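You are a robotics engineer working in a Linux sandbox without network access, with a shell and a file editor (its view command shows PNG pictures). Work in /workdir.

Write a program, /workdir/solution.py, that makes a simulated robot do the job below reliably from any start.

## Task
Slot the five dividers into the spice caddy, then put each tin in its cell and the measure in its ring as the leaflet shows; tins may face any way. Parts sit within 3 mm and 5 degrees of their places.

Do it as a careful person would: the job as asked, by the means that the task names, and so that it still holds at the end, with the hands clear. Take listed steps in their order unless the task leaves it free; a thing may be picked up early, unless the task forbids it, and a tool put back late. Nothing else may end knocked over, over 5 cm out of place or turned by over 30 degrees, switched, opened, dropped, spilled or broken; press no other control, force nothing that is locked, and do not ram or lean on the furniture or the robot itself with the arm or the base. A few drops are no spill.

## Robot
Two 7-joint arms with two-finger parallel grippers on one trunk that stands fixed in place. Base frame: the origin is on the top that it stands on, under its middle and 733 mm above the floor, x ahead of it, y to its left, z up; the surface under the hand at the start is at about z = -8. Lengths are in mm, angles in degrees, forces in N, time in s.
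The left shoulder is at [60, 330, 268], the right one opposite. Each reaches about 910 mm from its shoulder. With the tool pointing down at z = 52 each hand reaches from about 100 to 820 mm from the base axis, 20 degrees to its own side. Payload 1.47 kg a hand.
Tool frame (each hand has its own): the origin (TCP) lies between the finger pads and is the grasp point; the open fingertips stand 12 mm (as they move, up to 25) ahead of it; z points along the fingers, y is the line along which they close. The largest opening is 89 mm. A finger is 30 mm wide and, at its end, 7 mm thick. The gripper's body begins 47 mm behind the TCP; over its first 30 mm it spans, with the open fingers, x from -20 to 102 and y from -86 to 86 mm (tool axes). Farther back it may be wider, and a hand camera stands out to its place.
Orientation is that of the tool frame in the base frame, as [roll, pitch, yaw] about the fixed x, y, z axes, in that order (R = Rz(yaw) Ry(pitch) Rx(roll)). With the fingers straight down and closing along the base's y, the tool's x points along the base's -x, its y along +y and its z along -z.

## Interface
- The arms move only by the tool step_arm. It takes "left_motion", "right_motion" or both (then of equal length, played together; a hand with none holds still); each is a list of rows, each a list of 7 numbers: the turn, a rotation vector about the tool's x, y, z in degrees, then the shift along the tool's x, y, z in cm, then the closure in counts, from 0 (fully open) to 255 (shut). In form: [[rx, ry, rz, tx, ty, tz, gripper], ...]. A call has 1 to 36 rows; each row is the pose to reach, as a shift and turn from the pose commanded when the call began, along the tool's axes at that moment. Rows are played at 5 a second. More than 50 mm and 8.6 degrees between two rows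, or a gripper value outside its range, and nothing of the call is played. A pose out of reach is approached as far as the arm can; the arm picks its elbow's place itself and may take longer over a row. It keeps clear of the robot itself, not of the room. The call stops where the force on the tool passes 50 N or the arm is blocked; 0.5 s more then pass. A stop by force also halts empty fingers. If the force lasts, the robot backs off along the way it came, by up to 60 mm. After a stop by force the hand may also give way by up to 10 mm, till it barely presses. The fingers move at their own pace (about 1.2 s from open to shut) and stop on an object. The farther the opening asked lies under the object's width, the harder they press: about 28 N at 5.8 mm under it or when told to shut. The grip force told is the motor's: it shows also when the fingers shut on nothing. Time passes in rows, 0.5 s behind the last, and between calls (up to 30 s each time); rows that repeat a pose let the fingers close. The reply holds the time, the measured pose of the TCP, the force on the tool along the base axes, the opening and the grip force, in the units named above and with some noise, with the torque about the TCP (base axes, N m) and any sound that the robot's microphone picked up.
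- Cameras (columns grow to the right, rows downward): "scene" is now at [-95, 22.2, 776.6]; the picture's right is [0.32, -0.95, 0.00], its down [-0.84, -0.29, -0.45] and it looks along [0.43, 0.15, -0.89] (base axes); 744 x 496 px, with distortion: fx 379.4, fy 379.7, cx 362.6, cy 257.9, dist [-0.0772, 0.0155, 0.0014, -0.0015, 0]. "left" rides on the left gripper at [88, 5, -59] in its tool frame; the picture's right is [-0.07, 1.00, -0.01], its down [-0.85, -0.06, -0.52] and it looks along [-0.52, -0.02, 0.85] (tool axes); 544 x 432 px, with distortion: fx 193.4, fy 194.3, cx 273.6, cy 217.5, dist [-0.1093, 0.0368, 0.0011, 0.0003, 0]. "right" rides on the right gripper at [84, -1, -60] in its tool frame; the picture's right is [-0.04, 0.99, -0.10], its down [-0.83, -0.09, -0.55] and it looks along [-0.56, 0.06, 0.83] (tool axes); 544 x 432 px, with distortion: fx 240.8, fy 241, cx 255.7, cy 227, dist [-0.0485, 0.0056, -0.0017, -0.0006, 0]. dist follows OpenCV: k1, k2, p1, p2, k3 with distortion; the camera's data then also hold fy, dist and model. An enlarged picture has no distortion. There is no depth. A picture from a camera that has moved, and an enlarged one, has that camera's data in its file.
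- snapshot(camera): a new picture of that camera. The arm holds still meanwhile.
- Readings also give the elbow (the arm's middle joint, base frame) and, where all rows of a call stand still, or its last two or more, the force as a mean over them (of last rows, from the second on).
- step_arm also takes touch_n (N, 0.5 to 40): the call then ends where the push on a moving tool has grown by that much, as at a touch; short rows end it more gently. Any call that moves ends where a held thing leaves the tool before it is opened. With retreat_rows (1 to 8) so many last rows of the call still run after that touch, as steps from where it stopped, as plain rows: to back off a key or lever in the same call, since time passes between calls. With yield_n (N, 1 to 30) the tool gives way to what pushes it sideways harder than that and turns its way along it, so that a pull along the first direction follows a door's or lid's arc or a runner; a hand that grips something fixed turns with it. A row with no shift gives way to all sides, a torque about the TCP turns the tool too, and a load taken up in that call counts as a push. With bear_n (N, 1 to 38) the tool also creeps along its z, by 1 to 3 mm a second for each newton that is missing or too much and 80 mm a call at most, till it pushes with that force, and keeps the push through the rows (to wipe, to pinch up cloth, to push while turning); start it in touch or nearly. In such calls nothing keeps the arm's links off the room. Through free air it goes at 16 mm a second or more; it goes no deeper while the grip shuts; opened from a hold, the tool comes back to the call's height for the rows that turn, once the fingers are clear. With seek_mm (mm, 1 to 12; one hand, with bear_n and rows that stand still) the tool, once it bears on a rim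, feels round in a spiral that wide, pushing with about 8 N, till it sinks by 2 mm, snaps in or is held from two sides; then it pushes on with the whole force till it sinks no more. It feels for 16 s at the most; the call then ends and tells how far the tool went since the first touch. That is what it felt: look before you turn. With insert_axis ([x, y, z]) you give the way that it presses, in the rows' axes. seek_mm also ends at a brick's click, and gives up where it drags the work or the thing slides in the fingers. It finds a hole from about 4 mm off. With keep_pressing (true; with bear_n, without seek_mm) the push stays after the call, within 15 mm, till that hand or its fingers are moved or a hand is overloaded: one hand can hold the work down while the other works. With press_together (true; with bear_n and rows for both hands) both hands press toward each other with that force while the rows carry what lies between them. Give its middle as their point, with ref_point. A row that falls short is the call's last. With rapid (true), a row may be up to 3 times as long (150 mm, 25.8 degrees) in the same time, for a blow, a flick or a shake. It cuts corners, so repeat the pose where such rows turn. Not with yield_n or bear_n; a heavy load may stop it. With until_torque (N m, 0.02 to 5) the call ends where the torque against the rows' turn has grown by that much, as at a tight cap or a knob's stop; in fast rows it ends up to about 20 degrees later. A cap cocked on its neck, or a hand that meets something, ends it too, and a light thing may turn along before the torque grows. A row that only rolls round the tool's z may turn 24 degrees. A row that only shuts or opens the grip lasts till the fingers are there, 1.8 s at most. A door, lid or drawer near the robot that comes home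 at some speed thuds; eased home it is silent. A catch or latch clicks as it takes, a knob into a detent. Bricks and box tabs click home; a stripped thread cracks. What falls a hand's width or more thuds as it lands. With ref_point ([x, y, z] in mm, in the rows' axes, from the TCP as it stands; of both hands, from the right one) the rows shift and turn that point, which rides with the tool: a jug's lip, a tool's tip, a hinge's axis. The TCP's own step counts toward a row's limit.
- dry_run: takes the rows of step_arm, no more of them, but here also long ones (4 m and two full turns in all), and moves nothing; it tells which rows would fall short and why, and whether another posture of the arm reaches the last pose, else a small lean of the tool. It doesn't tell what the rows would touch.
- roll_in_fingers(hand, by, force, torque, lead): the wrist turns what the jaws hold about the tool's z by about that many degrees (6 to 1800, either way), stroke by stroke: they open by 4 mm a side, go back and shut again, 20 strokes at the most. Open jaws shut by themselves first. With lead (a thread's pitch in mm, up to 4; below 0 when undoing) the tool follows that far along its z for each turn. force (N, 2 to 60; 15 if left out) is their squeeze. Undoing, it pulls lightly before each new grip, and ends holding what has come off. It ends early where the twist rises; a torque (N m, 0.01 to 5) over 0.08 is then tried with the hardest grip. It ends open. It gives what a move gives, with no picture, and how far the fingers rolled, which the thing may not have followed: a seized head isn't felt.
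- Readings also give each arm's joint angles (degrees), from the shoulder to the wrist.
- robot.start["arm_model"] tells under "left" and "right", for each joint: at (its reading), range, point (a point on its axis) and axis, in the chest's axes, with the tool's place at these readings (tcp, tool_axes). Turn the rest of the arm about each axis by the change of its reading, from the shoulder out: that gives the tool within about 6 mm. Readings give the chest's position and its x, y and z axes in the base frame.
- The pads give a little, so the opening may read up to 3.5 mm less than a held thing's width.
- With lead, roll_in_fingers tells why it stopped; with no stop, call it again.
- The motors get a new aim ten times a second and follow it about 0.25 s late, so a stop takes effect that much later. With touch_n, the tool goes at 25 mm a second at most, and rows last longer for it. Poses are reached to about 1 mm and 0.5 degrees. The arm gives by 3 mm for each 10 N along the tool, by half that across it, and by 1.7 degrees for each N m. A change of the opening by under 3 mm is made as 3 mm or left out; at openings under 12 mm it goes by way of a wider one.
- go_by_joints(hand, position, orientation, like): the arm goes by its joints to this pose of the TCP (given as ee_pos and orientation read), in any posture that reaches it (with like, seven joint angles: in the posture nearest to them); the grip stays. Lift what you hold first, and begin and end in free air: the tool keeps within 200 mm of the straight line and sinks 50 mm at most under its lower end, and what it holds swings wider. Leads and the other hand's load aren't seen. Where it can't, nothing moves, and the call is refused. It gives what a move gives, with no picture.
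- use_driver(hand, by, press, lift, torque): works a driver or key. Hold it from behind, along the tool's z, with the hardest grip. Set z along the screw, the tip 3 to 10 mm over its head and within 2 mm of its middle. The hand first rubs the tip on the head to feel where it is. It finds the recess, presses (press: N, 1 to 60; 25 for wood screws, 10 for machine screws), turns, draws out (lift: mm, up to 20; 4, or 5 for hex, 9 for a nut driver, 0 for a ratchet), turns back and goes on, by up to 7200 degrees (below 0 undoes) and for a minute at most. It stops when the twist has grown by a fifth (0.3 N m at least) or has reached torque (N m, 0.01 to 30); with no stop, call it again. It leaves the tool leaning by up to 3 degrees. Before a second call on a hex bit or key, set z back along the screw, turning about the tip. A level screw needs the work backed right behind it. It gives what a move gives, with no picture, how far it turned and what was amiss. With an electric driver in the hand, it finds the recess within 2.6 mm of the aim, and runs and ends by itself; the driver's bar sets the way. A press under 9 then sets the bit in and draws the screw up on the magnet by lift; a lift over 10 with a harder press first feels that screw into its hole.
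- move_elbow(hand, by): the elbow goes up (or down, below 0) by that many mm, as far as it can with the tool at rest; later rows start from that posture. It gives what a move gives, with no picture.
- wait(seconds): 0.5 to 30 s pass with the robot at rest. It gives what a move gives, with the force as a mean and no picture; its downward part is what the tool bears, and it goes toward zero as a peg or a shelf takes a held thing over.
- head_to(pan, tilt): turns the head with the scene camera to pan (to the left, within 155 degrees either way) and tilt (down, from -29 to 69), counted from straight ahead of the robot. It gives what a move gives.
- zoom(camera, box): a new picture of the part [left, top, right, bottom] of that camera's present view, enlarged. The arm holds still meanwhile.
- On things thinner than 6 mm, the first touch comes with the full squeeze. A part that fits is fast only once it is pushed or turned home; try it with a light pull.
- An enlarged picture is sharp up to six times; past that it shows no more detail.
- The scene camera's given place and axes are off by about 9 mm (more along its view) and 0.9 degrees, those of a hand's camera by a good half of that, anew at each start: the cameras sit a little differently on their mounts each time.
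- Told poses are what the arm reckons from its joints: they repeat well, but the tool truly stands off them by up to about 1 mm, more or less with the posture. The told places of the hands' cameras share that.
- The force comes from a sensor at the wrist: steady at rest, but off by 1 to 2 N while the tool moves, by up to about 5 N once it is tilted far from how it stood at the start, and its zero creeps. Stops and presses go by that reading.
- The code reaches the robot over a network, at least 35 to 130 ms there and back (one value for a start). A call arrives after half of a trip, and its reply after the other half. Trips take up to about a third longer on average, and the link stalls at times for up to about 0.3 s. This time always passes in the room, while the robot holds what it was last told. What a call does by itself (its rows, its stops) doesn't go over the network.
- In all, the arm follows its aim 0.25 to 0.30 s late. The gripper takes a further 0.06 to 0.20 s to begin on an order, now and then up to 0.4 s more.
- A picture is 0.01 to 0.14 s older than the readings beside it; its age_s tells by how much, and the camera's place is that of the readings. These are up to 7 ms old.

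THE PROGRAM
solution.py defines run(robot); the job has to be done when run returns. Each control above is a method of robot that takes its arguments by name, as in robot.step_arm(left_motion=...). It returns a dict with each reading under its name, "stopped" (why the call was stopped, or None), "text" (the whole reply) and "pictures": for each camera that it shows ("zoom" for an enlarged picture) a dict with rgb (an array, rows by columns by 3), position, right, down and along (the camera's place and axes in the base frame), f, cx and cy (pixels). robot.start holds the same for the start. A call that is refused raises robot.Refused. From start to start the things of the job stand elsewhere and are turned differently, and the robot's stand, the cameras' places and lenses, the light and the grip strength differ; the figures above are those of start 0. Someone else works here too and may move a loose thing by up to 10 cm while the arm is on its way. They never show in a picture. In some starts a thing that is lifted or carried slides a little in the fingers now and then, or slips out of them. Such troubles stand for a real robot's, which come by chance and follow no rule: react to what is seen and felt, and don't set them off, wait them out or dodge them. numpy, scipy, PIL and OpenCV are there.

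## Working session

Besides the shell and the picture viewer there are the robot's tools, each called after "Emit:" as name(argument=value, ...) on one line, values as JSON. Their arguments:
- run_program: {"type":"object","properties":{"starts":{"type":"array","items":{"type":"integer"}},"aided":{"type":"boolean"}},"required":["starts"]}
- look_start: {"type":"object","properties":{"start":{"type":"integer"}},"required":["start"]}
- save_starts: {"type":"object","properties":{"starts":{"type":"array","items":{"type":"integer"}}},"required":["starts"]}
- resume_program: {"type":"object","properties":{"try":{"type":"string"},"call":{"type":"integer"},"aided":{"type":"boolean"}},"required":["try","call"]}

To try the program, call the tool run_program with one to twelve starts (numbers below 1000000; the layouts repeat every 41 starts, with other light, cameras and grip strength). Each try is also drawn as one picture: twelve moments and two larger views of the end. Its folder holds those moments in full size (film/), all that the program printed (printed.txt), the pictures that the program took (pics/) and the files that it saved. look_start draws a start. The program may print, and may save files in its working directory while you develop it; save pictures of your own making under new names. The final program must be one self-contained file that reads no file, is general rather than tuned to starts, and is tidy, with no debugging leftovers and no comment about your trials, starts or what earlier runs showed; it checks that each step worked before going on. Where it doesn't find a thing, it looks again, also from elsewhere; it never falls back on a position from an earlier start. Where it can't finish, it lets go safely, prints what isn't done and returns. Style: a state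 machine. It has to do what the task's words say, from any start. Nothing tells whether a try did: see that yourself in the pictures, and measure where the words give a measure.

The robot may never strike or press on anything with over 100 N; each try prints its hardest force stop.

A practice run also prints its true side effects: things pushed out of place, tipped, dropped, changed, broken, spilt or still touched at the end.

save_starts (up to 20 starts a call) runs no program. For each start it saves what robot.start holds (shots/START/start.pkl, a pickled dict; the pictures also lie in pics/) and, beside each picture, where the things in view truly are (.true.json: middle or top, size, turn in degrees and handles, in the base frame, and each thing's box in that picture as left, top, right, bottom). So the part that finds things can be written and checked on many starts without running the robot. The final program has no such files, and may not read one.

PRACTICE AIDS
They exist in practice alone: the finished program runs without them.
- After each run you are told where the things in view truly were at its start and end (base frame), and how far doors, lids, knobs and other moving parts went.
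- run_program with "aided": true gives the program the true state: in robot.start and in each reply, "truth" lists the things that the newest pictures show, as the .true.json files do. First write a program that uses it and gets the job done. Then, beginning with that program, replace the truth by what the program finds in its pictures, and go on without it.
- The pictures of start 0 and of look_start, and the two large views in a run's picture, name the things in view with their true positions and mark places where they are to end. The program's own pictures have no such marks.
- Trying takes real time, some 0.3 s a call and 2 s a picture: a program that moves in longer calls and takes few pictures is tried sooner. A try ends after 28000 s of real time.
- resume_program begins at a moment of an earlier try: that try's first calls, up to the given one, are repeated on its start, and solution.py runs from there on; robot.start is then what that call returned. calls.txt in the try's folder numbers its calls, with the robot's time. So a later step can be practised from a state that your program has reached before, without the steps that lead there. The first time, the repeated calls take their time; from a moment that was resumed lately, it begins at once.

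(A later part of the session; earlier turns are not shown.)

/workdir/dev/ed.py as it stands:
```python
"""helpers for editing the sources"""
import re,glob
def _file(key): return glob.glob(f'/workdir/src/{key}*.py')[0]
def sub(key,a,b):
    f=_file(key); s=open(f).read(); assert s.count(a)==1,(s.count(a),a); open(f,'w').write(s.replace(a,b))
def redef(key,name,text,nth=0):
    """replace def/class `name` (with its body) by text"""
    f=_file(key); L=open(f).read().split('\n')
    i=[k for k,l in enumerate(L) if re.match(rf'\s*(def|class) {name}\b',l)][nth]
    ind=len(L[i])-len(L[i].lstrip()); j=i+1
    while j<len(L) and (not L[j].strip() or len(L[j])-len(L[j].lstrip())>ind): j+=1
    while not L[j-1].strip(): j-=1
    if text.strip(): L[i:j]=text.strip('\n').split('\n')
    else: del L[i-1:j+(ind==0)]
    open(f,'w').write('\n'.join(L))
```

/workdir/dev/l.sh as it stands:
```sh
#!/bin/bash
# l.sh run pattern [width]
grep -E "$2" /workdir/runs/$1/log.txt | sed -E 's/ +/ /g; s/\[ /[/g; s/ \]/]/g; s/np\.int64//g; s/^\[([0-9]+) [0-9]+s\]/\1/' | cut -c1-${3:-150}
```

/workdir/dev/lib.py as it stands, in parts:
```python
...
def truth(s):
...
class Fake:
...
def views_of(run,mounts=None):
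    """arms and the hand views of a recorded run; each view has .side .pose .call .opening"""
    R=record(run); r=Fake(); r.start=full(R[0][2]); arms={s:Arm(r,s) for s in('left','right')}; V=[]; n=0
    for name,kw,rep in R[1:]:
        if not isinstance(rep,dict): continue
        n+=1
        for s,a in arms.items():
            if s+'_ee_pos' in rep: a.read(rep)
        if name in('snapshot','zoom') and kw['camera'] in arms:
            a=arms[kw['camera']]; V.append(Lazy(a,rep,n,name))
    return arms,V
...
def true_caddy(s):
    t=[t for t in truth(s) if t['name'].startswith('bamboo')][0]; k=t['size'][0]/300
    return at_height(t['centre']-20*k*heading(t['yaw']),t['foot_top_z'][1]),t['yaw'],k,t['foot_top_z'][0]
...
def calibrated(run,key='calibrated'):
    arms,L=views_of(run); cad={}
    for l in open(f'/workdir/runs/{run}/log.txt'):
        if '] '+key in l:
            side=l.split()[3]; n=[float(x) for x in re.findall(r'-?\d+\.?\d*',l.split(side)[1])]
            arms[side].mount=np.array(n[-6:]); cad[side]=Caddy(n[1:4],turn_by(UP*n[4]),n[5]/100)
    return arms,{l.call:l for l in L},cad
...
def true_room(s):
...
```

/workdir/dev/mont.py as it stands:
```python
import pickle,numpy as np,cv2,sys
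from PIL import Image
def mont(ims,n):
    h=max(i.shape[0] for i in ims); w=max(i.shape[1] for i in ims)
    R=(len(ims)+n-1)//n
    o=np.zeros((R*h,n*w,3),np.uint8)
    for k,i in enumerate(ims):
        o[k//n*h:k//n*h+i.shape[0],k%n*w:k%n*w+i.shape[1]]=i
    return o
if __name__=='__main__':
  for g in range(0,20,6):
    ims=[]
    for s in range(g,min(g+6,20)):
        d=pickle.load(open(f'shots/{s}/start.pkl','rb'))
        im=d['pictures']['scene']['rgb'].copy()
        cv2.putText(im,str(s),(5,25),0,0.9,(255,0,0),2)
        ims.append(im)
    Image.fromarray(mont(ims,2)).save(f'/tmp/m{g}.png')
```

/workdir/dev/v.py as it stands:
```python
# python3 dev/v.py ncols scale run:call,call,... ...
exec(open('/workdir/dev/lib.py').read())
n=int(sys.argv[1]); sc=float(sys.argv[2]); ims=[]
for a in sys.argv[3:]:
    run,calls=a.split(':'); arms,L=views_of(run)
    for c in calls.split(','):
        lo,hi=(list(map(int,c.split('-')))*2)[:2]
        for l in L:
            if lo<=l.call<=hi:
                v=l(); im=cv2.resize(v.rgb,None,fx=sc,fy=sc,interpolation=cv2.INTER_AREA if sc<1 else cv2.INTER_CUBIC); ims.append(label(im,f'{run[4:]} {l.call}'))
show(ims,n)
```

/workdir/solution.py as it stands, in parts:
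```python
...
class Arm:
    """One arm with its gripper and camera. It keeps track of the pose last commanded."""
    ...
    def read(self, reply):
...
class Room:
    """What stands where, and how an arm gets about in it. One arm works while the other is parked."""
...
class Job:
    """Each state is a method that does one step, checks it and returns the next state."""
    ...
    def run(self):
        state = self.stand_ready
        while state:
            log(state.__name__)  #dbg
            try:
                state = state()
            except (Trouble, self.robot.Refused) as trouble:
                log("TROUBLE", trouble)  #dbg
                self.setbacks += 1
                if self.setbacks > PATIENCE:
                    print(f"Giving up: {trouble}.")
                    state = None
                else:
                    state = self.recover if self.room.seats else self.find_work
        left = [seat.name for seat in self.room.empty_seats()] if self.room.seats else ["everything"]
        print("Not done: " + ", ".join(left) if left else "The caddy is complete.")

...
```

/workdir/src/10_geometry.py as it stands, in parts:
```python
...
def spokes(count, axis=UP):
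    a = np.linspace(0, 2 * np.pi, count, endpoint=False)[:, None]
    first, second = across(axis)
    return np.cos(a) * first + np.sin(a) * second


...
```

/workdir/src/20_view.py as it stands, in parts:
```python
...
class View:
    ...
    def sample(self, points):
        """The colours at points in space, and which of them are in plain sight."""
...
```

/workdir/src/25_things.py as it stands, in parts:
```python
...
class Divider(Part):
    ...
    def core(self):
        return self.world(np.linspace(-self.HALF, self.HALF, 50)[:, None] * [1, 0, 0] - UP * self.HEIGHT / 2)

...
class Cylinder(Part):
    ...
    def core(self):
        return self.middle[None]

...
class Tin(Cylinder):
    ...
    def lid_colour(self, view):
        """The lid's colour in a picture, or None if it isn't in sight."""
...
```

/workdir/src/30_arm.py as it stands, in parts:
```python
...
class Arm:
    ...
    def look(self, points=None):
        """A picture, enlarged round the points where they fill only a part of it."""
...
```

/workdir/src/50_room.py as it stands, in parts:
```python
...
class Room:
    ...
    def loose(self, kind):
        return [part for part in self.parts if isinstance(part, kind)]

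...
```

```bash
cd /workdir && for r in 011_start0 011_start2 011_start7; do echo == $r; dev/l.sh $r "PLAN|in hand|ends|tips|down |pressed|TROUBLE|caddy \[" 170; done
```

```text
== 011_start0
23 caddy [303.42 175.45 28.87] 163.75 1.05 0.77
143 PLAN long divider 2 left 2.37 True [348.37 563.79 34.05 3.48 0.18 -0.] [328.48 133.26 40.31 -16.37 0. -0.]
157 ends [-0.75 8.75 17.] [1.63 0.25 0.2] 0.04
157 in hand [-0.63 1.08 0.] [0. 0. 0.06] 0.62 6.3 [0. 0. -0.3]
160 caddy [-0.18 0.13 0.09] -0.01 1.0 ((35), (77))
162 tips True [0.59 0.1 0.36 0.24 0.21 -0.2] [-0.1 0.25 0.61] [0.03 0.02 -0.]
165 tips True [0.09 0.8 -0.1 -0.06 0.1 0.] [-1.41 0.52 -0.1] [0.07 -0.03 -0.01]
168 down -0.2 [-0.21 0.5 -0.2 -0.06 0.1 0.] [-1.98 -0.04 -4.9] [0.03 -0.29 0.04]
173 pressed 0.06 [0. -0.3 0.4]
175 PLAN long divider 1 left 2.38 True [345.72 610.98 33.54 3.32 0.12 -0.] [345.97 193.46 40.4 -16.38 0. -0.]
189 ends [-0.5 7.5 11.25 13.75 16.25] [1.35 0.17 3.34 0.17 2.96] 0.06
189 in hand [-0.51 0.81 -0.] [0. -0. 0.17] 0.67 6.3 [0.1 -0.1 -0.4]
192 caddy [0.4 -0.01 -0.26] 0.0 0.99 ((38), (77))
194 tips True [-0.2 0.46 0.33 -0.05 0.11 -0.29] [-0.06 0.03 0.6] [0.05 -0. -0.03]
197 tips True [-0.39 0.35 0.38 0.05 -0.2 -0.2] [-1.17 -0.07 0.3] [0.05 -0.02 0.01]
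200 down -0.63 [-0.49 0.55 -0.63 0.05 -0.1 -0.1] [-0.54 -0.05 -0.1] [0.02 0.05 0.02]
205 pressed 0.53 [-0.3 -0.1 0.]
207 PLAN short divider 3 left 1.27 True [325.81 421.31 33.99 3.24 -0.15 0.] [367.56 154.5 40.13 -106.38 0. -0.]
221 ends [-0.75 8.75] [1.37 1.74] 0.04
221 in hand [-0.75 1.2 0.] [0. 0. -0.77] 0.81 6.3 [-0.3 -0.1 -0.3]
224 caddy [-0.18 -0.22 0.01] 0.0 1.0 ((57), (61))
226 tips True [-0.16 0.03 0.45 0.1 0.36 0.04] [-0.11 0.34 0.11] [0.01 0.01 0.02]
229 tips False [0.24 -0.96 2.86 -0.3 -1.5 0.1] [-0.06 -0.19 -0.3] [0.02 -0.04 0.04]
232 tips False [0.27 0.18 3.26 -0.3 -2. 0.1] [-0.48 0.14 0.12] [-0.01 -0.03 0.02]
235 tips False [0.89 1.42 2.56 -0.4 -1.7 0.1] [-0.26 0.18 0.01] [0.01 -0.05 0.01]
236 TROUBLE the short divider's far end missed its slot
241 caddy [-0.16 -0.08 0.34] -0.14 1.0 ((60), (57))
246 ends [-0.25 8.75] [1.35 1.71] 0.05
246 in hand [-0.22 0.07 -0.] [0. 0. 0.66] 0.65 6.3 [0.1 -0.1 -0.1]
249 caddy [0.26 -0.42 -0.09] 0.03 1.0 ((58), (61))
251 tips True [-0.33 -0.45 -0. -0.03 0.26 -0.11] [0.05 -0.22 0.2] [-0.04 0. 0.]
254 tips True [0.47 -0.03 0. -0.13 -0.1 0.] [-1. -0.22 0.2] [0.03 -0.03 0.03]
256 down 18.1 [0.17 0.27 18.1 -0.13 -0.1 0.] [-0.25 -0.86 0.5] [-0.01 -0.04 0.02]
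256 TROUBLE the short divider did not go down into its place
261 caddy [-0.28 0.24 0.33] -0.02 1.0 ((60), (57))
266 ends [0. 8.25 11.] [1.38 1.66 0.37] 0.04
266 in hand [-0.01 -0.2 -0.] [0. -0. 0.14] 0.65 6.3 [-0.3 -0.3 -0.3]
269 caddy [0.04 -0.05 -0.33] 0.01 1.0 ((58), (60))
271 tips True [-0.13 -0.94 -0.4 0.01 0.36 0.] [0.36 0.11 0.28] [0.01 -0.04 0.01]
274 tips True [0.27 -0.32 0. -0.09 0.2 -0.1] [-0.47 -0.17 -0.2] [0.04 -0.07 0.04]
277 down -0.5 [0.07 -0.02 -0.5 -0.09 0.1 -0.1] [0.33 -0.3 -0.6] [-0.01 -0.03 0.02]
282 pressed 0.25 [0.2 -0.3 0.3]
284 PLAN short divider 2 left 1.24 True [334.21 516.34 34.02 16.52 0.14 -0.] [307.06 171.72 40.4 -106.49 0. -0.]
298 ends [0.25 16.5] [1. 1.54] 0.06
298 in hand [0.35 1.11 -0.] [0. -0. -0.01] 0.64 6.3 [0.1 -0.2 -0.4]
301 caddy [0.32 -0.11 0.19] -0.02 1.0 ((64), (66))
303 tips True [-0.4 -0.03 -0. 0.1 0.36 -0.] [0.05 -0.22 0.1] [-0.02 0.01 0.]
306 tips True [0.2 -0.41 -0.2 -0. -0.1 0.2] [-0.66 -0.12 0.2] [0. -0.03 0.]
309 down -0.6 [-0. -0.11 -0.6 -0. -0.1 0.1] [0.35 0.11 0.4] [0.01 -0.04 0.01]
314 pressed -0.25 [-0.2 -0.2 0.2]
316 PLAN short divider 1 left 3.99 True [326.89 468.32 34.74 3.29 -11.96 -0.] [246.27 185.58 41.4 -106.51 -12. -0.]
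330 ends [-0.25 2.5] [0.97 0.47] 0.05
330 in hand [-0.26 1.77 -0.] [0. 0. -1.17] 0.69 6.3 [0. 0.1 -0.4]
333 caddy [-0.2 -0.36 0.28] -0.03 1.0 ((55), (60))
335 tips True [0.26 -0.01 -0.14 -0.16 0.26 0.01] [0.13 0.29 0.17] [-0.01 0.01 0.03]
338 tips False [-0.45 -0.73 3.12 -0.03 -1.8 -0.1] [-0.19 0.12 -0.47] [-0.02 -0.07 0.]
341 tips False [-0.33 0.5 2.42 0.07 -1.8 -0.3] [-0.04 0.22 0.01] [0.04 -0.02 0.01]
344 tips False [-0. 1.94 1.82 0.17 -1.7 -0.4] [-0.03 -0.1 0.01] [-0.03 -0. 0.01]
345 TROUBLE the short divider's far end missed its slot
350 caddy [-0.03 0.42 -0.24] 0.03 1.0 ((60), (53))
355 ends [0. 2.5] [1.02 0.5] 0.04
355 in hand [-0.48 0.22 -0.] [0. 0. -0.23] 0.65 6.3 [-0.1 0.1 0.]
358 caddy [0.03 -0.61 0.32] 0.01 0.99 ((53), (60))
360 tips True [-0.23 0.16 0.11 0.07 -0.04 0.09] [-0.18 0.37 0.15] [-0.01 0.03 0.04]
363 tips False [-0.54 -0.16 1.73 0.2 -1.3 -0.3] [-0.63 0.08 -1.39] [-0.05 -0.14 -0.02]
366 tips False [-0.41 1.27 1.53 0.2 -1.4 -0.3] [-0.52 0.13 -0.08] [-0. 0.02 0.01]
369 tips False [0.11 2.61 0.83 0.3 -1.3 -0.3] [-0.43 -0.09 0.1] [-0.02 0.04 0.01]
370 TROUBLE the short divider's far end missed its slot
375 caddy [-0.13 0.48 -0.35] 0.01 1.0 ((60), (55))
380 ends [1. 3.] [1.13 0.4] 0.06
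380 in hand [0.19 -0.07 -0.] [-0. 0. -0.13] 0.65 6.3 [-0.1 0.2 0.]
383 caddy [0.25 -0.63 0.32] -0.01 1.0 ((54), (60))
385 tips False [0.16 0.19 3.22 -0.26 1.96 -0.22] [0.05 0.19 -0.01] [-0.02 0.03 0.04]
388 tips True [-0.01 0.27 0.32 -0.36 0.16 -0.22] [0.03 0.1 -0.01] [0.02 0.02 0.01]
391 tips False [-0.12 -0.36 2.26 -0.23 -0.5 0.] [0.26 -0.18 -0.06] [0.01 -0.02 0.01]
394 tips False [-0.6 -0.52 1.86 -0.33 -0.4 0.2] [0.14 -0.15 -0.13] [-0.01 -0.01 -0.01]
397 tips False [-0.07 0.92 1.86 -0.33 -0.5 0.] [-0.73 -0.13 -0.25] [-0.03 0.01 0.01]
398 TROUBLE the short divider's far end missed its slot
403 caddy [-0.3 0.55 -0.35] 0.03 1.0 ((60), (55))
408 ends [1. 2.75] [1.1 0.52] 0.05
408 in hand [0.67 0.11 -0.] [0. -0. 0.02] 0.5 6.3 [0.1 -0.1 0.1]
411 caddy [0.17 -0.32 0.34] -0.0 1.0 ((54), (60))
413 tips True [0.15 0.36 0.38 -0.17 0.36 0.08] [0.14 0.36 -0.25] [-0. 0. 0.03]
416 tips False [-0.37 0.33 1.36 0.26 -0.4 0.] [0.4 0.26 -0.91] [0. -0.14 0.08]
419 tips False [-0.24 0.47 1.26 0.16 -0.3 0.1] [0.14 0.07 0.07] [0.01 -0.02 0.01]
422 tips True [-0.22 1.81 0.96 0.06 -0.4 0.] [-3.97 0.64 -1.48] [0.01 -0.2 0.05]
424 down 23.16 [-0.12 1.71 23.16 0.06 -0.4 0.] [-0.54 -0.06 0.02] [0.01 -0.01 -0.]
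424 TROUBLE the short divider did not go down into its place
== 011_start2
23 caddy [523.55 -43.95 -145.61] 162.89 0.93 0.6
95 PLAN long divider 1 right 2.43 True [508.57 -435.23 -142.79 -12.46 0.12 0.] [552.97 -26.94 -136.56 -17.07 0. -0.]
109 ends [-1.5 2.25 13. 16.5] [0.39 1.21 0.15 0.17] 0.02
109 in hand [-1.19 0.29 -0.] [-0. 0. -0.39] 0.65 5.5 [0.4 -0.2 -0.4]
112 caddy [-1.87 1.08 -1.49] -0.15 1.0 ((37), (78))
114 tips True [0.02 -0.23 -0.51 -0.17 0.08 0.08] [-0.14 -0.16 0.21] [-0.02 0.01 0.]
117 tips True [-1.07 0.7 -0.41 0.03 -0.1 -0.1] [-2.57 0.15 0.7] [-0.04 -0.13 0.04]
119 down 18.36 [-0.77 0.7 18.36 0.03 -0.1 -0.1] [-2.7 0.4 -0.19] [-0.02 -0.05 0.06]
119 TROUBLE the long divider did not go down into its place
124 caddy [1.09 0.24 0.09] -0.03 1.0 ((59), (70))
129 ends [-0.5 3.5 14.25 18.] [0.35 1.29 0.15 0.16] 0.02
129 in hand [-0.25 0.03 -0.] [0. 0. 0.02] 0.7 5.5 [0.1 -0.3 -0.1]
132 caddy [-0.55 -0.3 0.26] -0.02 1.0 ((38), (78))
134 tips True [0.12 0.51 0.27 0.11 -0.12 -0.12] [-1.13 -0.29 -0.03] [-0.03 -0.04 -0.01]
137 tips True [-0.96 0.74 -0.13 0.11 -0.2 -0.2] [-3.62 -0.58 -0.79] [-0.04 -0.06 0.05]
139 down 14.23 [-0.66 0.54 14.23 0.11 -0.3 -0.3] [-2.24 -0.16 0.21] [-0.05 -0.11 0.03]
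139 TROUBLE the long divider did not go down into its place
144 caddy [1.72 0.13 -0.44] -0.07 1.0 ((60), (70))
149 ends [-0.75 3.25 13.75 18.] [0.37 1.26 0.15 0.17] 0.02
149 in hand [-0.5 -0.19 0.] [0. -0. 0.01] 0.7 5.5 [0. 0.1 0.]
152 caddy [-0.65 0.26 0.38] -0.04 1.0 ((37), (78))
154 tips False [-0.48 0.41 3.96 -0.07 1.38 -0.12] [-0.09 -0.29 -0.1] [-0.05 0.01 0.01]
157 tips True [0.93 0.31 0.86 -0.17 0.28 -0.12] [-0.01 0. -0.2] [-0.06 0.03 0.02]
160 tips True [0.14 0.44 0.62 -0.07 -0.3 0.1] [-2.92 1.42 -0.99] [-0.14 -0.06 0.03]
162 down 20.09 [0.44 0.44 20.09 -0.07 -0.2 0.2] [-1.12 0.45 -0.5] [-0.03 -0.01 0.06]
162 TROUBLE the long divider did not go down into its place
167 caddy [0.91 -0.26 -0.15] 0.03 1.0 ((60), (70))
172 ends [0. 2.25 4. 18.75] [0.38 0.41 1.26 0.16] 0.02
172 in hand [-0.42 0.15 -0.] [-0. 0. 0.05] 0.8 5.5 [0.1 0.8 0.1]
175 caddy [-0.57 0.43 -0.01] -0.05 1.0 ((38), (78))
177 tips False [-0.57 0.54 4.04 0.11 1.48 -0.12] [-0.71 -0.52 -0.67] [-0.04 0.05 -0.02]
180 tips True [0.54 0.54 0.24 0.01 -0.32 -0.22] [0. 0. 0.] [-0.03 0.01 0.01]
183 tips False [0.86 0.37 3.38 -0.09 -2.4 -0.1] [-1.73 -0.1 -0.63] [-0.08 -0.07 0.02]
186 tips True [-1.38 1.22 -0.12 -0.09 -0.4 -0.1] [-3.17 0.25 -0.28] [-0.08 -0.01 0.]
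188 down 19.24 [-1.18 1.22 19.24 -0.09 -0.2 0.] [-1.1 -0.18 -0.4] [-0.04 -0.05 -0.01]
188 TROUBLE the long divider did not go down into its place
== 011_start7
23 caddy [552.71 10.38 -157.8] 174.19 1.01 0.65
144 PLAN long divider 2 right 2.37 True [560.1 -374.35 -142.14 -3.19 -0.04 -0.] [577.89 35.94 -136.12 -5.7 0. -0.]
158 ends [-0.5] [1.98] 0.05
158 in hand [-0.39 -1.02 0.] [-0. -0. 0.28] 0.9 6.0 [-0.3 -0.3 0.2]
161 caddy [0.95 -0.23 -0.93] -0.31 1.0 ((35), (75))
163 tips True [0.61 0.06 0.24 0.19 0.07 0.12] [-0.31 -0.07 -0.08] [-0.02 0.05 0.01]
166 tips False [0.01 0.04 1.9 0.19 -1. 0.] [-1.16 0.53 -0.48] [0.06 -0.06 0.01]
169 tips True [-1.89 0. -0.2 0.29 -0.3 0.1] [-2.74 0.69 -0.39] [-0.02 -0.1 0.]
171 down 20.34 [-1.79 0.1 20.34 0.29 -0.2 0.1] [-3.22 0.94 -0.69] [-0.03 -0.04 0.01]
171 TROUBLE the long divider did not go down into its place
176 caddy [-0.55 -0.34 -0.45] -0.0 1.0 ((51), (66))
181 ends [0.25] [2.05] 0.06
181 in hand [0.24 0.05 -0.] [-0. 0. 0.19] 0.81 6.0 [-0.1 -0.1 0.3]
184 caddy [0.44 0.31 0.04] -0.04 1.0 ((35), (75))
186 tips True [0.52 -0.02 -0.06 -0.08 -0.03 -0.27] [-0.02 0.1 -0.5] [0.02 0.01 -0.]
189 tips False [0.32 -0.53 1.81 0.22 -0.8 -0.] [-1.76 0.4 0.32] [0.02 0.02 0.03]
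192 tips True [-1.27 -0.07 -0.39 0.62 -0.1 0.] [-3.36 -0.46 -0.09] [0.03 -0.05 -0.04]
194 down 20.25 [-1.27 0.03 20.25 0.42 -0. -0.1] [-3.23 0.85 -0.8] [0.03 0.01 0.04]
194 TROUBLE the long divider did not go down into its place
199 caddy [-0.43 -0.24 0.19] -0.01 1.0 ((52), (65))
204 ends [-0.25] [2.07] 0.05
204 in hand [-0.16 -0.18 -0.] [-0. -0. 0.] 0.86 6.0 [-0.1 0.2 0.2]
207 caddy [0.04 -0.1 -0.03] -0.06 1.0 ((35), (74))
209 tips True [0.28 0.67 0.08 0.09 0.17 -0.17] [-0.11 0.11 -0.29] [0.02 0.04 0.01]
212 tips False [-0.02 -0.24 1.54 0.39 -1. 0.1] [-2.42 0.06 -0.56] [-0.04 0.03 0.03]
215 tips False [-1.31 -0.28 1.04 0.39 -1.1 0.2] [-1.89 0.3 -0.76] [0.03 0.02 0.01]
218 tips False [-2.3 -0.02 1.64 0.29 -1.6 0.] [-1.72 -0.11 0.05] [-0. 0. -0.01]
219 TROUBLE the long divider's far end missed its slot
224 caddy [-0.28 0.31 0.16] 0.05 1.0 ((52), (66))
229 ends [0.] [2.07] 0.05
229 in hand [0.11 0.32 -0.] [0. -0. 0.05] 0.86 6.0 [0. 0.3 0.]
232 caddy [0.32 -0. -0.21] -0.05 1.0 ((36), (74))
234 tips True [0.19 0.09 -0.27 -0.06 -0.13 0.13] [-0.33 -0.16 -0.08] [-0.01 0.05 0.]
237 tips False [0.49 0.08 1.69 -0.06 -1. 0.1] [-1.1 0.13 -0.18] [-0. -0.02 0.02]
240 tips False [-1.1 0.44 0.99 0.34 -0.7 0.3] [-2.02 -0.08 -0.17] [-0.01 -0.02 0.]
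243 tips False [-1.89 0.8 2.29 0.34 -2. 0.1] [-1.81 -0. 0.16] [0.02 -0. -0.01]
244 TROUBLE the long divider's far end missed its slot
```

View /workdir/start0/pics/000_scene.png

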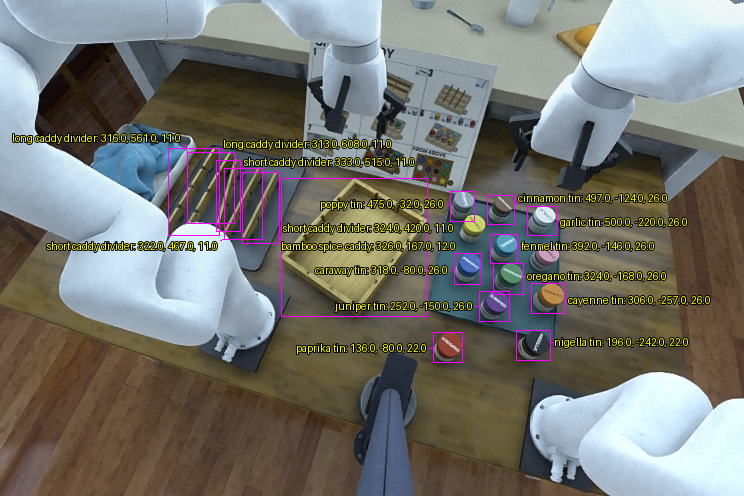

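```bash
cd /workdir && cat > dev/build.py <<'EOF'
# build.py [final] [run:call] [extra.py ...]
import glob,sys,pickle,base64
s=''.join(open(f).read() for f in sorted(glob.glob('/workdir/src/*.py')))
if 'final' in sys.argv: s=''.join(l for l in s.splitlines(True) if '#dbg' not in l).rstrip()+'\n'
else:
    blob=None
    for a in sys.argv[1:]:
        if ':' in a:
            run,call=a.split(':'); f=open(f'/workdir/runs/{run}/states.pkl','rb')
            while True:
                try: n,name,b=pickle.load(f)
                except EOFError: break
                if n==int(call) and blob is None: blob=(n,name,base64.b85encode(b).decode()); print('resume at',n,name,len(b))
            assert blob
        else: s+=open(a).read()
    s+=f'\n_RESUME={blob!r}\n'+open('/workdir/dev/harness.py').read()
compile(s,'solution.py','exec')
open('/workdir/solution.py','w').write(s); print(len(s.splitlines()),'lines')
EOF
cat > dev/harness.py <<'EOF'


# ---- development harness
import pickle as _pickle, os as _os, sys as _sys, traceback as _tb, io as _io, zlib as _zlib, base64 as _b64
np.set_printoptions(precision=2, suppress=True, linewidth=220)
_LOG = open("log.txt", "w", buffering=1); _N = [0, 0.0]; _ST = open("states.pkl", "wb"); _print = print
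def log(*a):
    _print(f"[{_N[0]} {_N[1]:.0f}s]", *[round(float(x), 2) if isinstance(x, (float, np.floating)) else x for x in a], file=_LOG)
def print(*a): log("PRINT", *a); _print(" ".join(map(str, a))[:110])
class _P(_pickle.Pickler):
    def persistent_id(s, o):
        if isinstance(o, type) and globals().get(o.__name__) is o: return ("c", o.__name__)
        if isinstance(o, _Recorder): return ("r", 0)
        if isinstance(o, np.ndarray) and o.dtype == np.float32 and o.size > 1e5: return ("z", o.shape)
class _U(_pickle.Unpickler):
    def persistent_load(s, p): return globals()[p[1]] if p[0] == "c" else s.robot if p[0] == "r" else np.zeros(p[1], np.float32)
def _enter(job, state):
    global _RESUME
    if _RESUME:
        u = _U(_io.BytesIO(_zlib.decompress(_b64.b85decode(_RESUME[2])))); u.robot = job.robot; old = u.load()
        for new, o in zip([job.room] + job.room.arms, [old["room"]] + old["room"].arms): o.__dict__ = {**new.__dict__, **o.__dict__}
        job.__dict__.update(old); _N[0] = _RESUME[0]; state = getattr(job, _RESUME[1]); _RESUME = None
        open("first.txt", "w").write(str(_N[0]))
    b = _io.BytesIO(); _P(b).dump(job.__dict__); _pickle.dump((_N[0], state.__name__, _zlib.compress(b.getvalue())), _ST); _ST.flush()
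    log(state.__name__)
    return state
class _Recorder:
    def __init__(s, robot):
        s._r = robot; s.start = robot.start; s.Refused = robot.Refused; s._f = open("rec.pkl", "wb"); s._dump("start", {}, robot.start)
    def _dump(s, name, kw, r):
        if isinstance(r, dict):
            r = dict(r); r["pictures"] = {k: {a: (b if a != "rgb" else 0) for a, b in p.items()} for k, p in r.get("pictures", {}).items()}
        _pickle.dump((name, kw, r), s._f); s._f.flush()
    def __getattr__(s, name):
        f = getattr(s._r, name)
        def call(**kw):
            try: r = f(**kw)
            except s.Refused as e:
                s._dump(name, kw, str(e)); log("REFUSED", name, e); raise
            _N[0] += 1; _N[1] = r.get("t", _N[1]); s._dump(name, kw, r); s.last = r
            for k in r:
                if "sound" in k or "hear" in k: log("  SOUND", k, r[k])
            return r
        return call
_run = run
def run(robot):
    t0 = _os.times()
    try:
        if _RESUME:
            job = Job.__new__(Job); job.robot = _Recorder(robot)
            try: job.__init__(job.robot)
            except Exception: job.room = Room.__new__(Room); job.room.arms = []
            job.run()
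        else: _run(_Recorder(robot))
    except Exception:
        log(_tb.format_exc()); _print("CRASH", _tb.format_exc()[-300:])
    t1 = _os.times(); log("real", t1.elapsed - t0.elapsed, "cpu", t1.user - t0.user)
EOF
python3 - <<'EOF'
exec(open('/workdir/dev/ed.py').read())
sub('80','            log(state.__name__)  #dbg\n','            state = _enter(self, state)  #dbg\n')
s=open('/workdir/dev/lib.py').read()
s=s.replace("arms={s:Arm(r,s) for s in('left','right')}; V=[]; n=0","V=[]; f=f'/workdir/runs/{run}/first.txt'; n=int(open(f).read()) if os.path.exists(f) else 0\n    arms={a.side:a for a in state(run,n,r).room.arms} if n else {s:Arm(r,s) for s in('left','right')}")
s+='''
import io,zlib
class _U(pickle.Unpickler):
    def persistent_load(s,p): return globals()[p[1]] if p[0]=='c' else s.robot if p[0]=='r' else np.zeros(p[1],np.float32)
def states(run):
    f=open(f'/workdir/runs/{run}/states.pkl','rb'); S=[]
    while True:
        try: S.append(pickle.load(f))
        except EOFError: return S
def state(run,call,robot=None):
    """the job as it was when it last entered a state at or before that call"""
    n,name,b=[s for s in states(run) if s[0]<=call][-1]
    u=_U(io.BytesIO(zlib.decompress(b))); u.robot=robot or Fake(); job=Job.__new__(Job); job.__dict__.update(u.load()); job.entered=(n,name); return job
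_VC={}
def view_at(run,call):
    """job and calibrated view of the picture taken at that call"""
    if run not in _VC: _VC[run]={l.call:l for l in views_of(run)[1]}
    l=_VC[run][call]; job=state(run,call-1); arm=[a for a in job.room.arms if a.side==l.side][0]; l.arm=arm
    return job,arm,l()
'''
open('/workdir/dev/lib.py','w').write(s)
EOF
python3 dev/v.py 3 1 011_start0:163,166,227,230 011_start7:164,167
```

```text
(no output)
```

View /tmp/m.png

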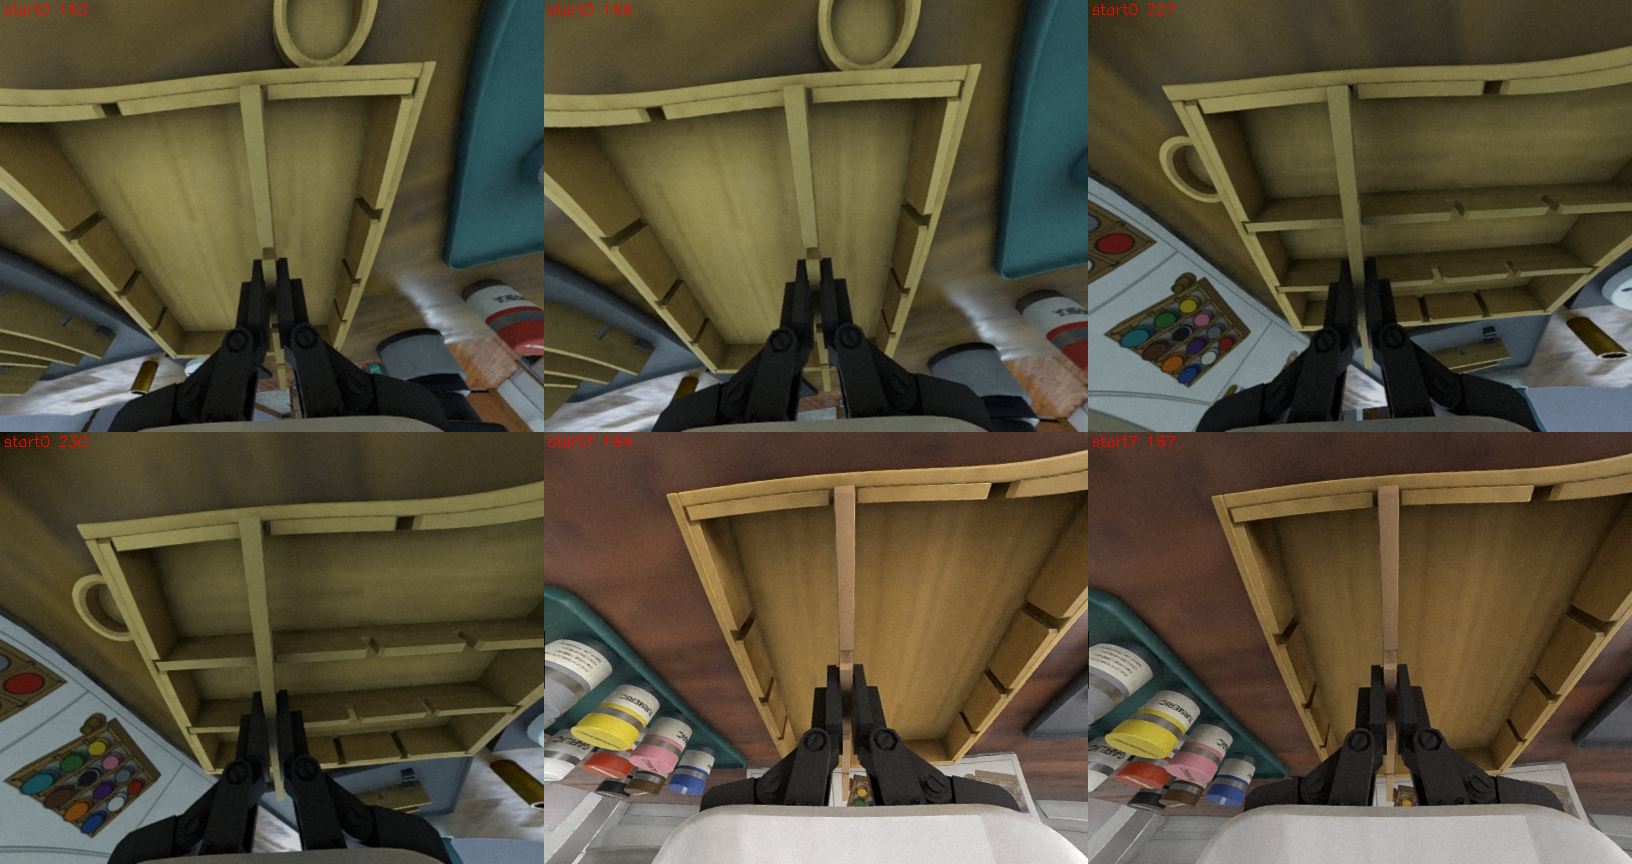

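```bash
cd /workdir && dev/l.sh 011_start0 "found tin|scanned" 100 | head -24; dev/l.sh 011_start7 "found tin|scanned" 100 | head -18; cat > /tmp/a.py <<'EOF'
exec(open('/workdir/dev/lib.py').read())
for s in (0,7):
    print([(t['name'][:5],[round(x) for x in t['centre']]) for t in truth(s) if t['name'].endswith('tin')])
EOF
python3 /tmp/a.py; python3 dev/v.py 3 1 011_start0:87,90,93 011_start7:76-85
```

```text
82 scanned [254.56 519.4 -6.94] 3 [2, 3, 0, 1]
93 found tin [402.01 -237.6 25.22] 0.41 0.91 True
93 found tin [393.65 -145.58 24.85] 0.62 0.87 True
93 found tin [419.35 -68.71 25.68] 0.77 0.93 True
93 found tin [307.03 -257.4 25.05] 0.79 0.88 True
93 found tin [500.59 -219.49 25.97] 0.76 0.98 True
93 found tin [324.77 -167.78 24.8] 0.74 0.79 True
93 found tin [252.17 -149.92 24.7] 0.57 0.86 True
93 found tin [318.79 -79.12 25.08] 0.76 0.81 True
93 found tin [136.63 -80.13 21.69] 0.99 0.91 True
93 found tin [475.86 -31.56 25.25] 1.1 0.73 True
93 found tin [497.88 -123.37 25.93] 0.07 0.85 True
93 found tin [196.41 -242.64 21.13] 0.12 0.84 True
93 scanned [300.13 -179.12 -6.94] 3 [2, 3, 11, 1]
100 found tin [136.89 -81.29 21.73] 0.42 0.85 True
100 found tin [416.36 -59.5 38.72] 10.88 0.95 False
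100 found tin [254.06 -139.79 37.51] 1.19 0.85 False
100 found tin [409.45 -15.67 36.9] 34.47 0.57 False
100 found tin [423.18 87.34 22.43] 5.65 0.56 True
100 found tin [455.67 -7.19 23.9] 90.61 0.52 True
100 found tin [432.55 -99.24 8.68] 76.38 0.69 False
100 found tin [458.12 54.18 21.28] 96.46 0.57 False
100 scanned [157.6 162.33 -6.94] 2 [2, 3, 11, 1]
111 found tin [393.86 -145.92 26.63] 0.55 0.78 True
84 found tin [487.63 250.65 -149.81] 1.02 0.93 True
84 found tin [543.25 254.88 -149.75] 1.46 0.92 True
84 found tin [469.39 331.27 -150.06] 0.74 0.94 True
84 found tin [600.22 263.93 -149.33] 0.53 0.88 True
84 found tin [472.39 422.13 -150.21] 0.96 0.98 True
84 found tin [714.12 362.39 -152.8] 0.93 0.96 True
84 found tin [406.94 266.16 -150.2] 0.31 0.89 True
84 found tin [530.95 423.52 -150.21] 0.74 0.81 True
84 found tin [771.4 201.25 -152.22] 0.96 0.87 True
84 found tin [611.7 353.54 -149.8] 0.46 0.87 True
84 found tin [384.88 358.42 -150.85] 0.55 0.83 True
84 found tin [377.08 418.87 -150.81] 0.59 0.82 True
84 found tin [370.59 356.94 -157.11] 88.09 0.57 True
84 found tin [342.59 52.34 -150.1] 94.69 0.51 False
84 scanned [580.17 358.76 -181.52] 3 [0, 0, 11, 0]
95 scanned [570.31 -341.17 -181.52] 3 [2, 3, 11, 1]
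105 found tin [711.86 351.56 -135.21] 8.67 0.8 False
105 found tin [541.72 255.07 -150.39] 0.07 0.94 True
[('caraw', [318, -80, 26]), ('cayen', [306, -257, 26]), ('cinna', [497, -124, 26]), ('fenne', [392, -146, 26]), ('garli', [500, -220, 26]), ('junip', [252, -150, 26]), ('nigel', [196, -242, 22]), ('orega', [324, -168, 26]), ('papri', [136, -80, 22]), ('poppy', [475, -32, 26])]
[('caraw', [405, 267, -151]), ('cayen', [769, 201, -155]), ('cinna', [384, 359, -151]), ('fenne', [713, 361, -155]), ('garli', [472, 422, -151]), ('junip', [530, 423, -151]), ('nigel', [376, 419, -151]), ('orega', [610, 353, -151]), ('papri', [468, 332, -151]), ('poppy', [598, 264, -151])]
```

View /tmp/m.png

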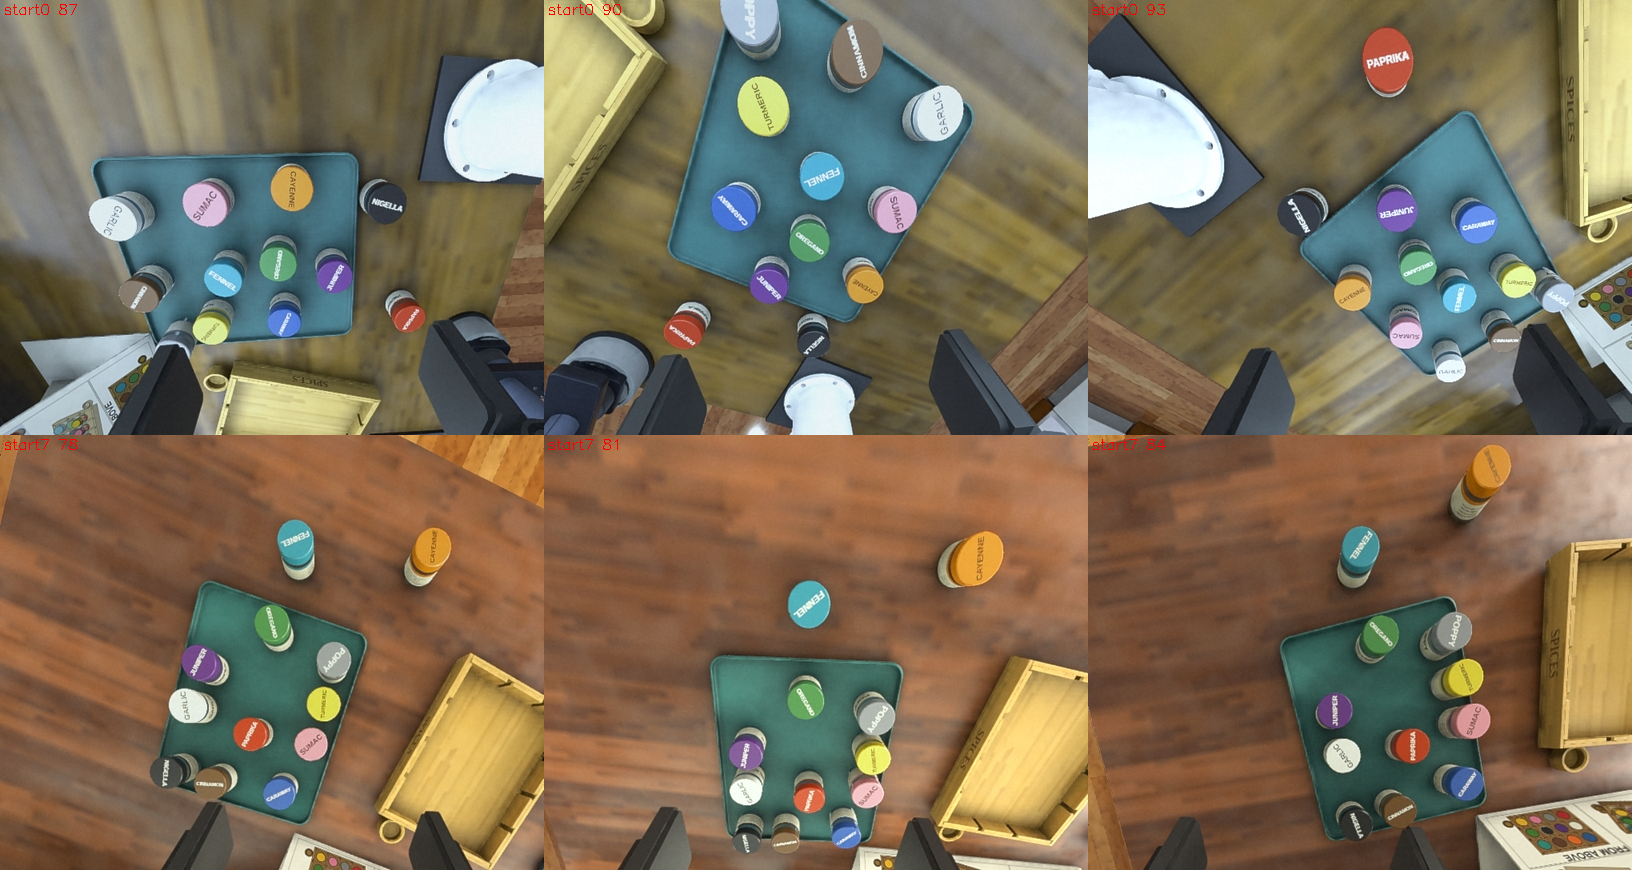

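```bash
cd /workdir && cat > /tmp/a.py <<'EOF'
exec(open('/workdir/dev/lib.py').read())
arms,L,cad=calibrated('011_start7')
room=true_room(7)
V=[]
for c in (78,81,84):
    l=L[c]; v=l(); a=l.arm; a.rest=lambda:None; v=room.look(a); V.append(v)
for p in room.loose(Tin):
    pts=(p.core()[:,None]+20*spokes(8)).reshape(-1,3)
    print(p.true,[v.sample(pts)[1].mean() for v in V],[p.lid_colour(v) is not None for v in V])
print([ (v.free>0).mean() for v in V])
EOF
python3 /tmp/a.py
```

```text
caraway tin [np.float64(1.0), np.float64(1.0), np.float64(1.0)] [True, True, True]
cayenne tin [np.float64(1.0), np.float64(1.0), np.float64(1.0)] [True, True, True]
cinnamon tin [np.float64(0.75), np.float64(1.0), np.float64(0.75)] [True, True, False]
fennel tin [np.float64(1.0), np.float64(1.0), np.float64(1.0)] [True, True, True]
garlic tin [np.float64(1.0), np.float64(1.0), np.float64(1.0)] [True, True, True]
juniper tin [np.float64(1.0), np.float64(1.0), np.float64(1.0)] [True, True, True]
nigella tin [np.float64(1.0), np.float64(1.0), np.float64(1.0)] [True, True, True]
oregano tin [np.float64(1.0), np.float64(1.0), np.float64(1.0)] [True, True, True]
paprika tin [np.float64(1.0), np.float64(1.0), np.float64(1.0)] [True, True, True]
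poppy tin [np.float64(1.0), np.float64(1.0), np.float64(1.0)] [True, True, True]
[np.float64(0.9308865787694388), np.float64(0.9309922244759973), np.float64(0.9409440500338067)]
```

```bash
cd /workdir && python3 dev/v.py 3 0.7 011_start2:98-109 011_start0:157,221 011_start7:158
```

```text
(no output)
```

View /tmp/m.png

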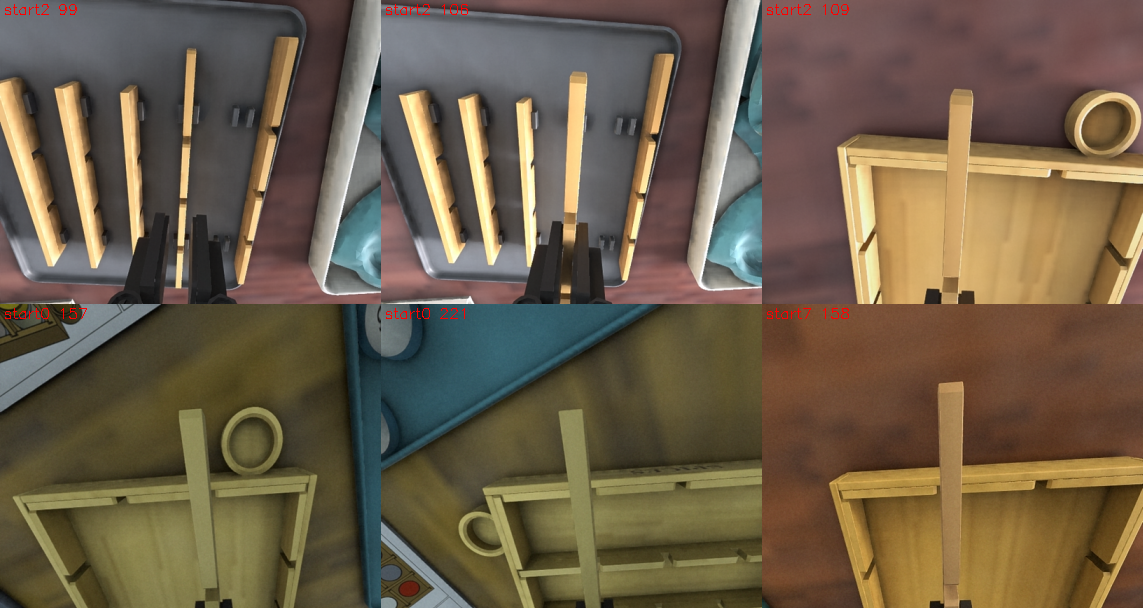

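```bash
cd /workdir && cat > /tmp/a.py <<'EOF'
exec(open('/workdir/dev/lib.py').read())
for s in (0,2,7):
    arms,L,cad=calibrated(f'011_start{s}')
    for k,a in arms.items(): print(s,k,a.lens_place,a.lens_place+a.lens_axes@a.mount[:3],a.mount,cad[k].place,cad[k].scale)
    print(true_caddy(s),[t['size'] for t in truth(s) if 'divider' in t['name']])
EOF
python3 /tmp/a.py
```

```text
0 left [ 87.2    6.1  -58.66] [ 92.18   5.97 -60.38] [-0.43 -3.33 -4.06  0.16  0.33  0.28] [307.28 172.09  32.68] 1.0427
0 right [ 84.   -0.  -60.4] [ 83.6   -0.5  -65.64] [ 0.05  3.27 -4.14  0.47  0.22 -0.62] [307.48 172.48  32.05] 1.0437
(array([306.01, 172.73,  32.  ]), -16.0, 1.04, -8.0) [[259.0, 6.0, 29.0], [259.0, 6.0, 29.0], [196.0, 6.0, 29.0], [196.0, 6.0, 29.0], [196.0, 6.0, 29.0]]
2 left [ 89.19  -1.2  -61.11] [ 91.62  -2.51 -67.45] [-1.58  1.22 -6.62 -0.36 -0.01 -0.12] [ 517.8   -45.58 -144.15] 0.9381
2 right [ 94.8   3.6 -63.2] [ 96.27   1.28 -66.5 ] [-2.23  0.01 -3.67 -0.14  0.28  0.15] [ 516.95  -44.43 -145.06] 0.9345
(array([ 516.15,  -44.54, -145.  ]), -17.0, 0.9333333333333333, -181.0) [[232.0, 6.0, 26.0], [232.0, 6.0, 26.0], [176.0, 6.0, 26.0], [176.0, 6.0, 26.0], [176.0, 6.0, 26.0]]
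7 left [ 90.1   1.7 -55.5] [ 93.77  -1.81 -74.71] [ -3.56   7.01 -18.25  -0.2    0.05  -0.08] [ 545.24    9.22 -143.73] 0.9945
7 right [ 92.7  -5.1 -59.8] [ 87.64  -3.81 -64.98] [ 1.45  7.08 -1.36 -0.1  -0.44  0.15] [ 544.32    9.42 -144.7 ] 0.9934000000000001
(array([ 544.69,    8.93, -145.  ]), 174.0, 0.99, -183.0) [[247.0, 6.0, 28.0], [247.0, 6.0, 28.0], [187.0, 6.0, 28.0], [187.0, 6.0, 28.0], [187.0, 6.0, 28.0]]
```

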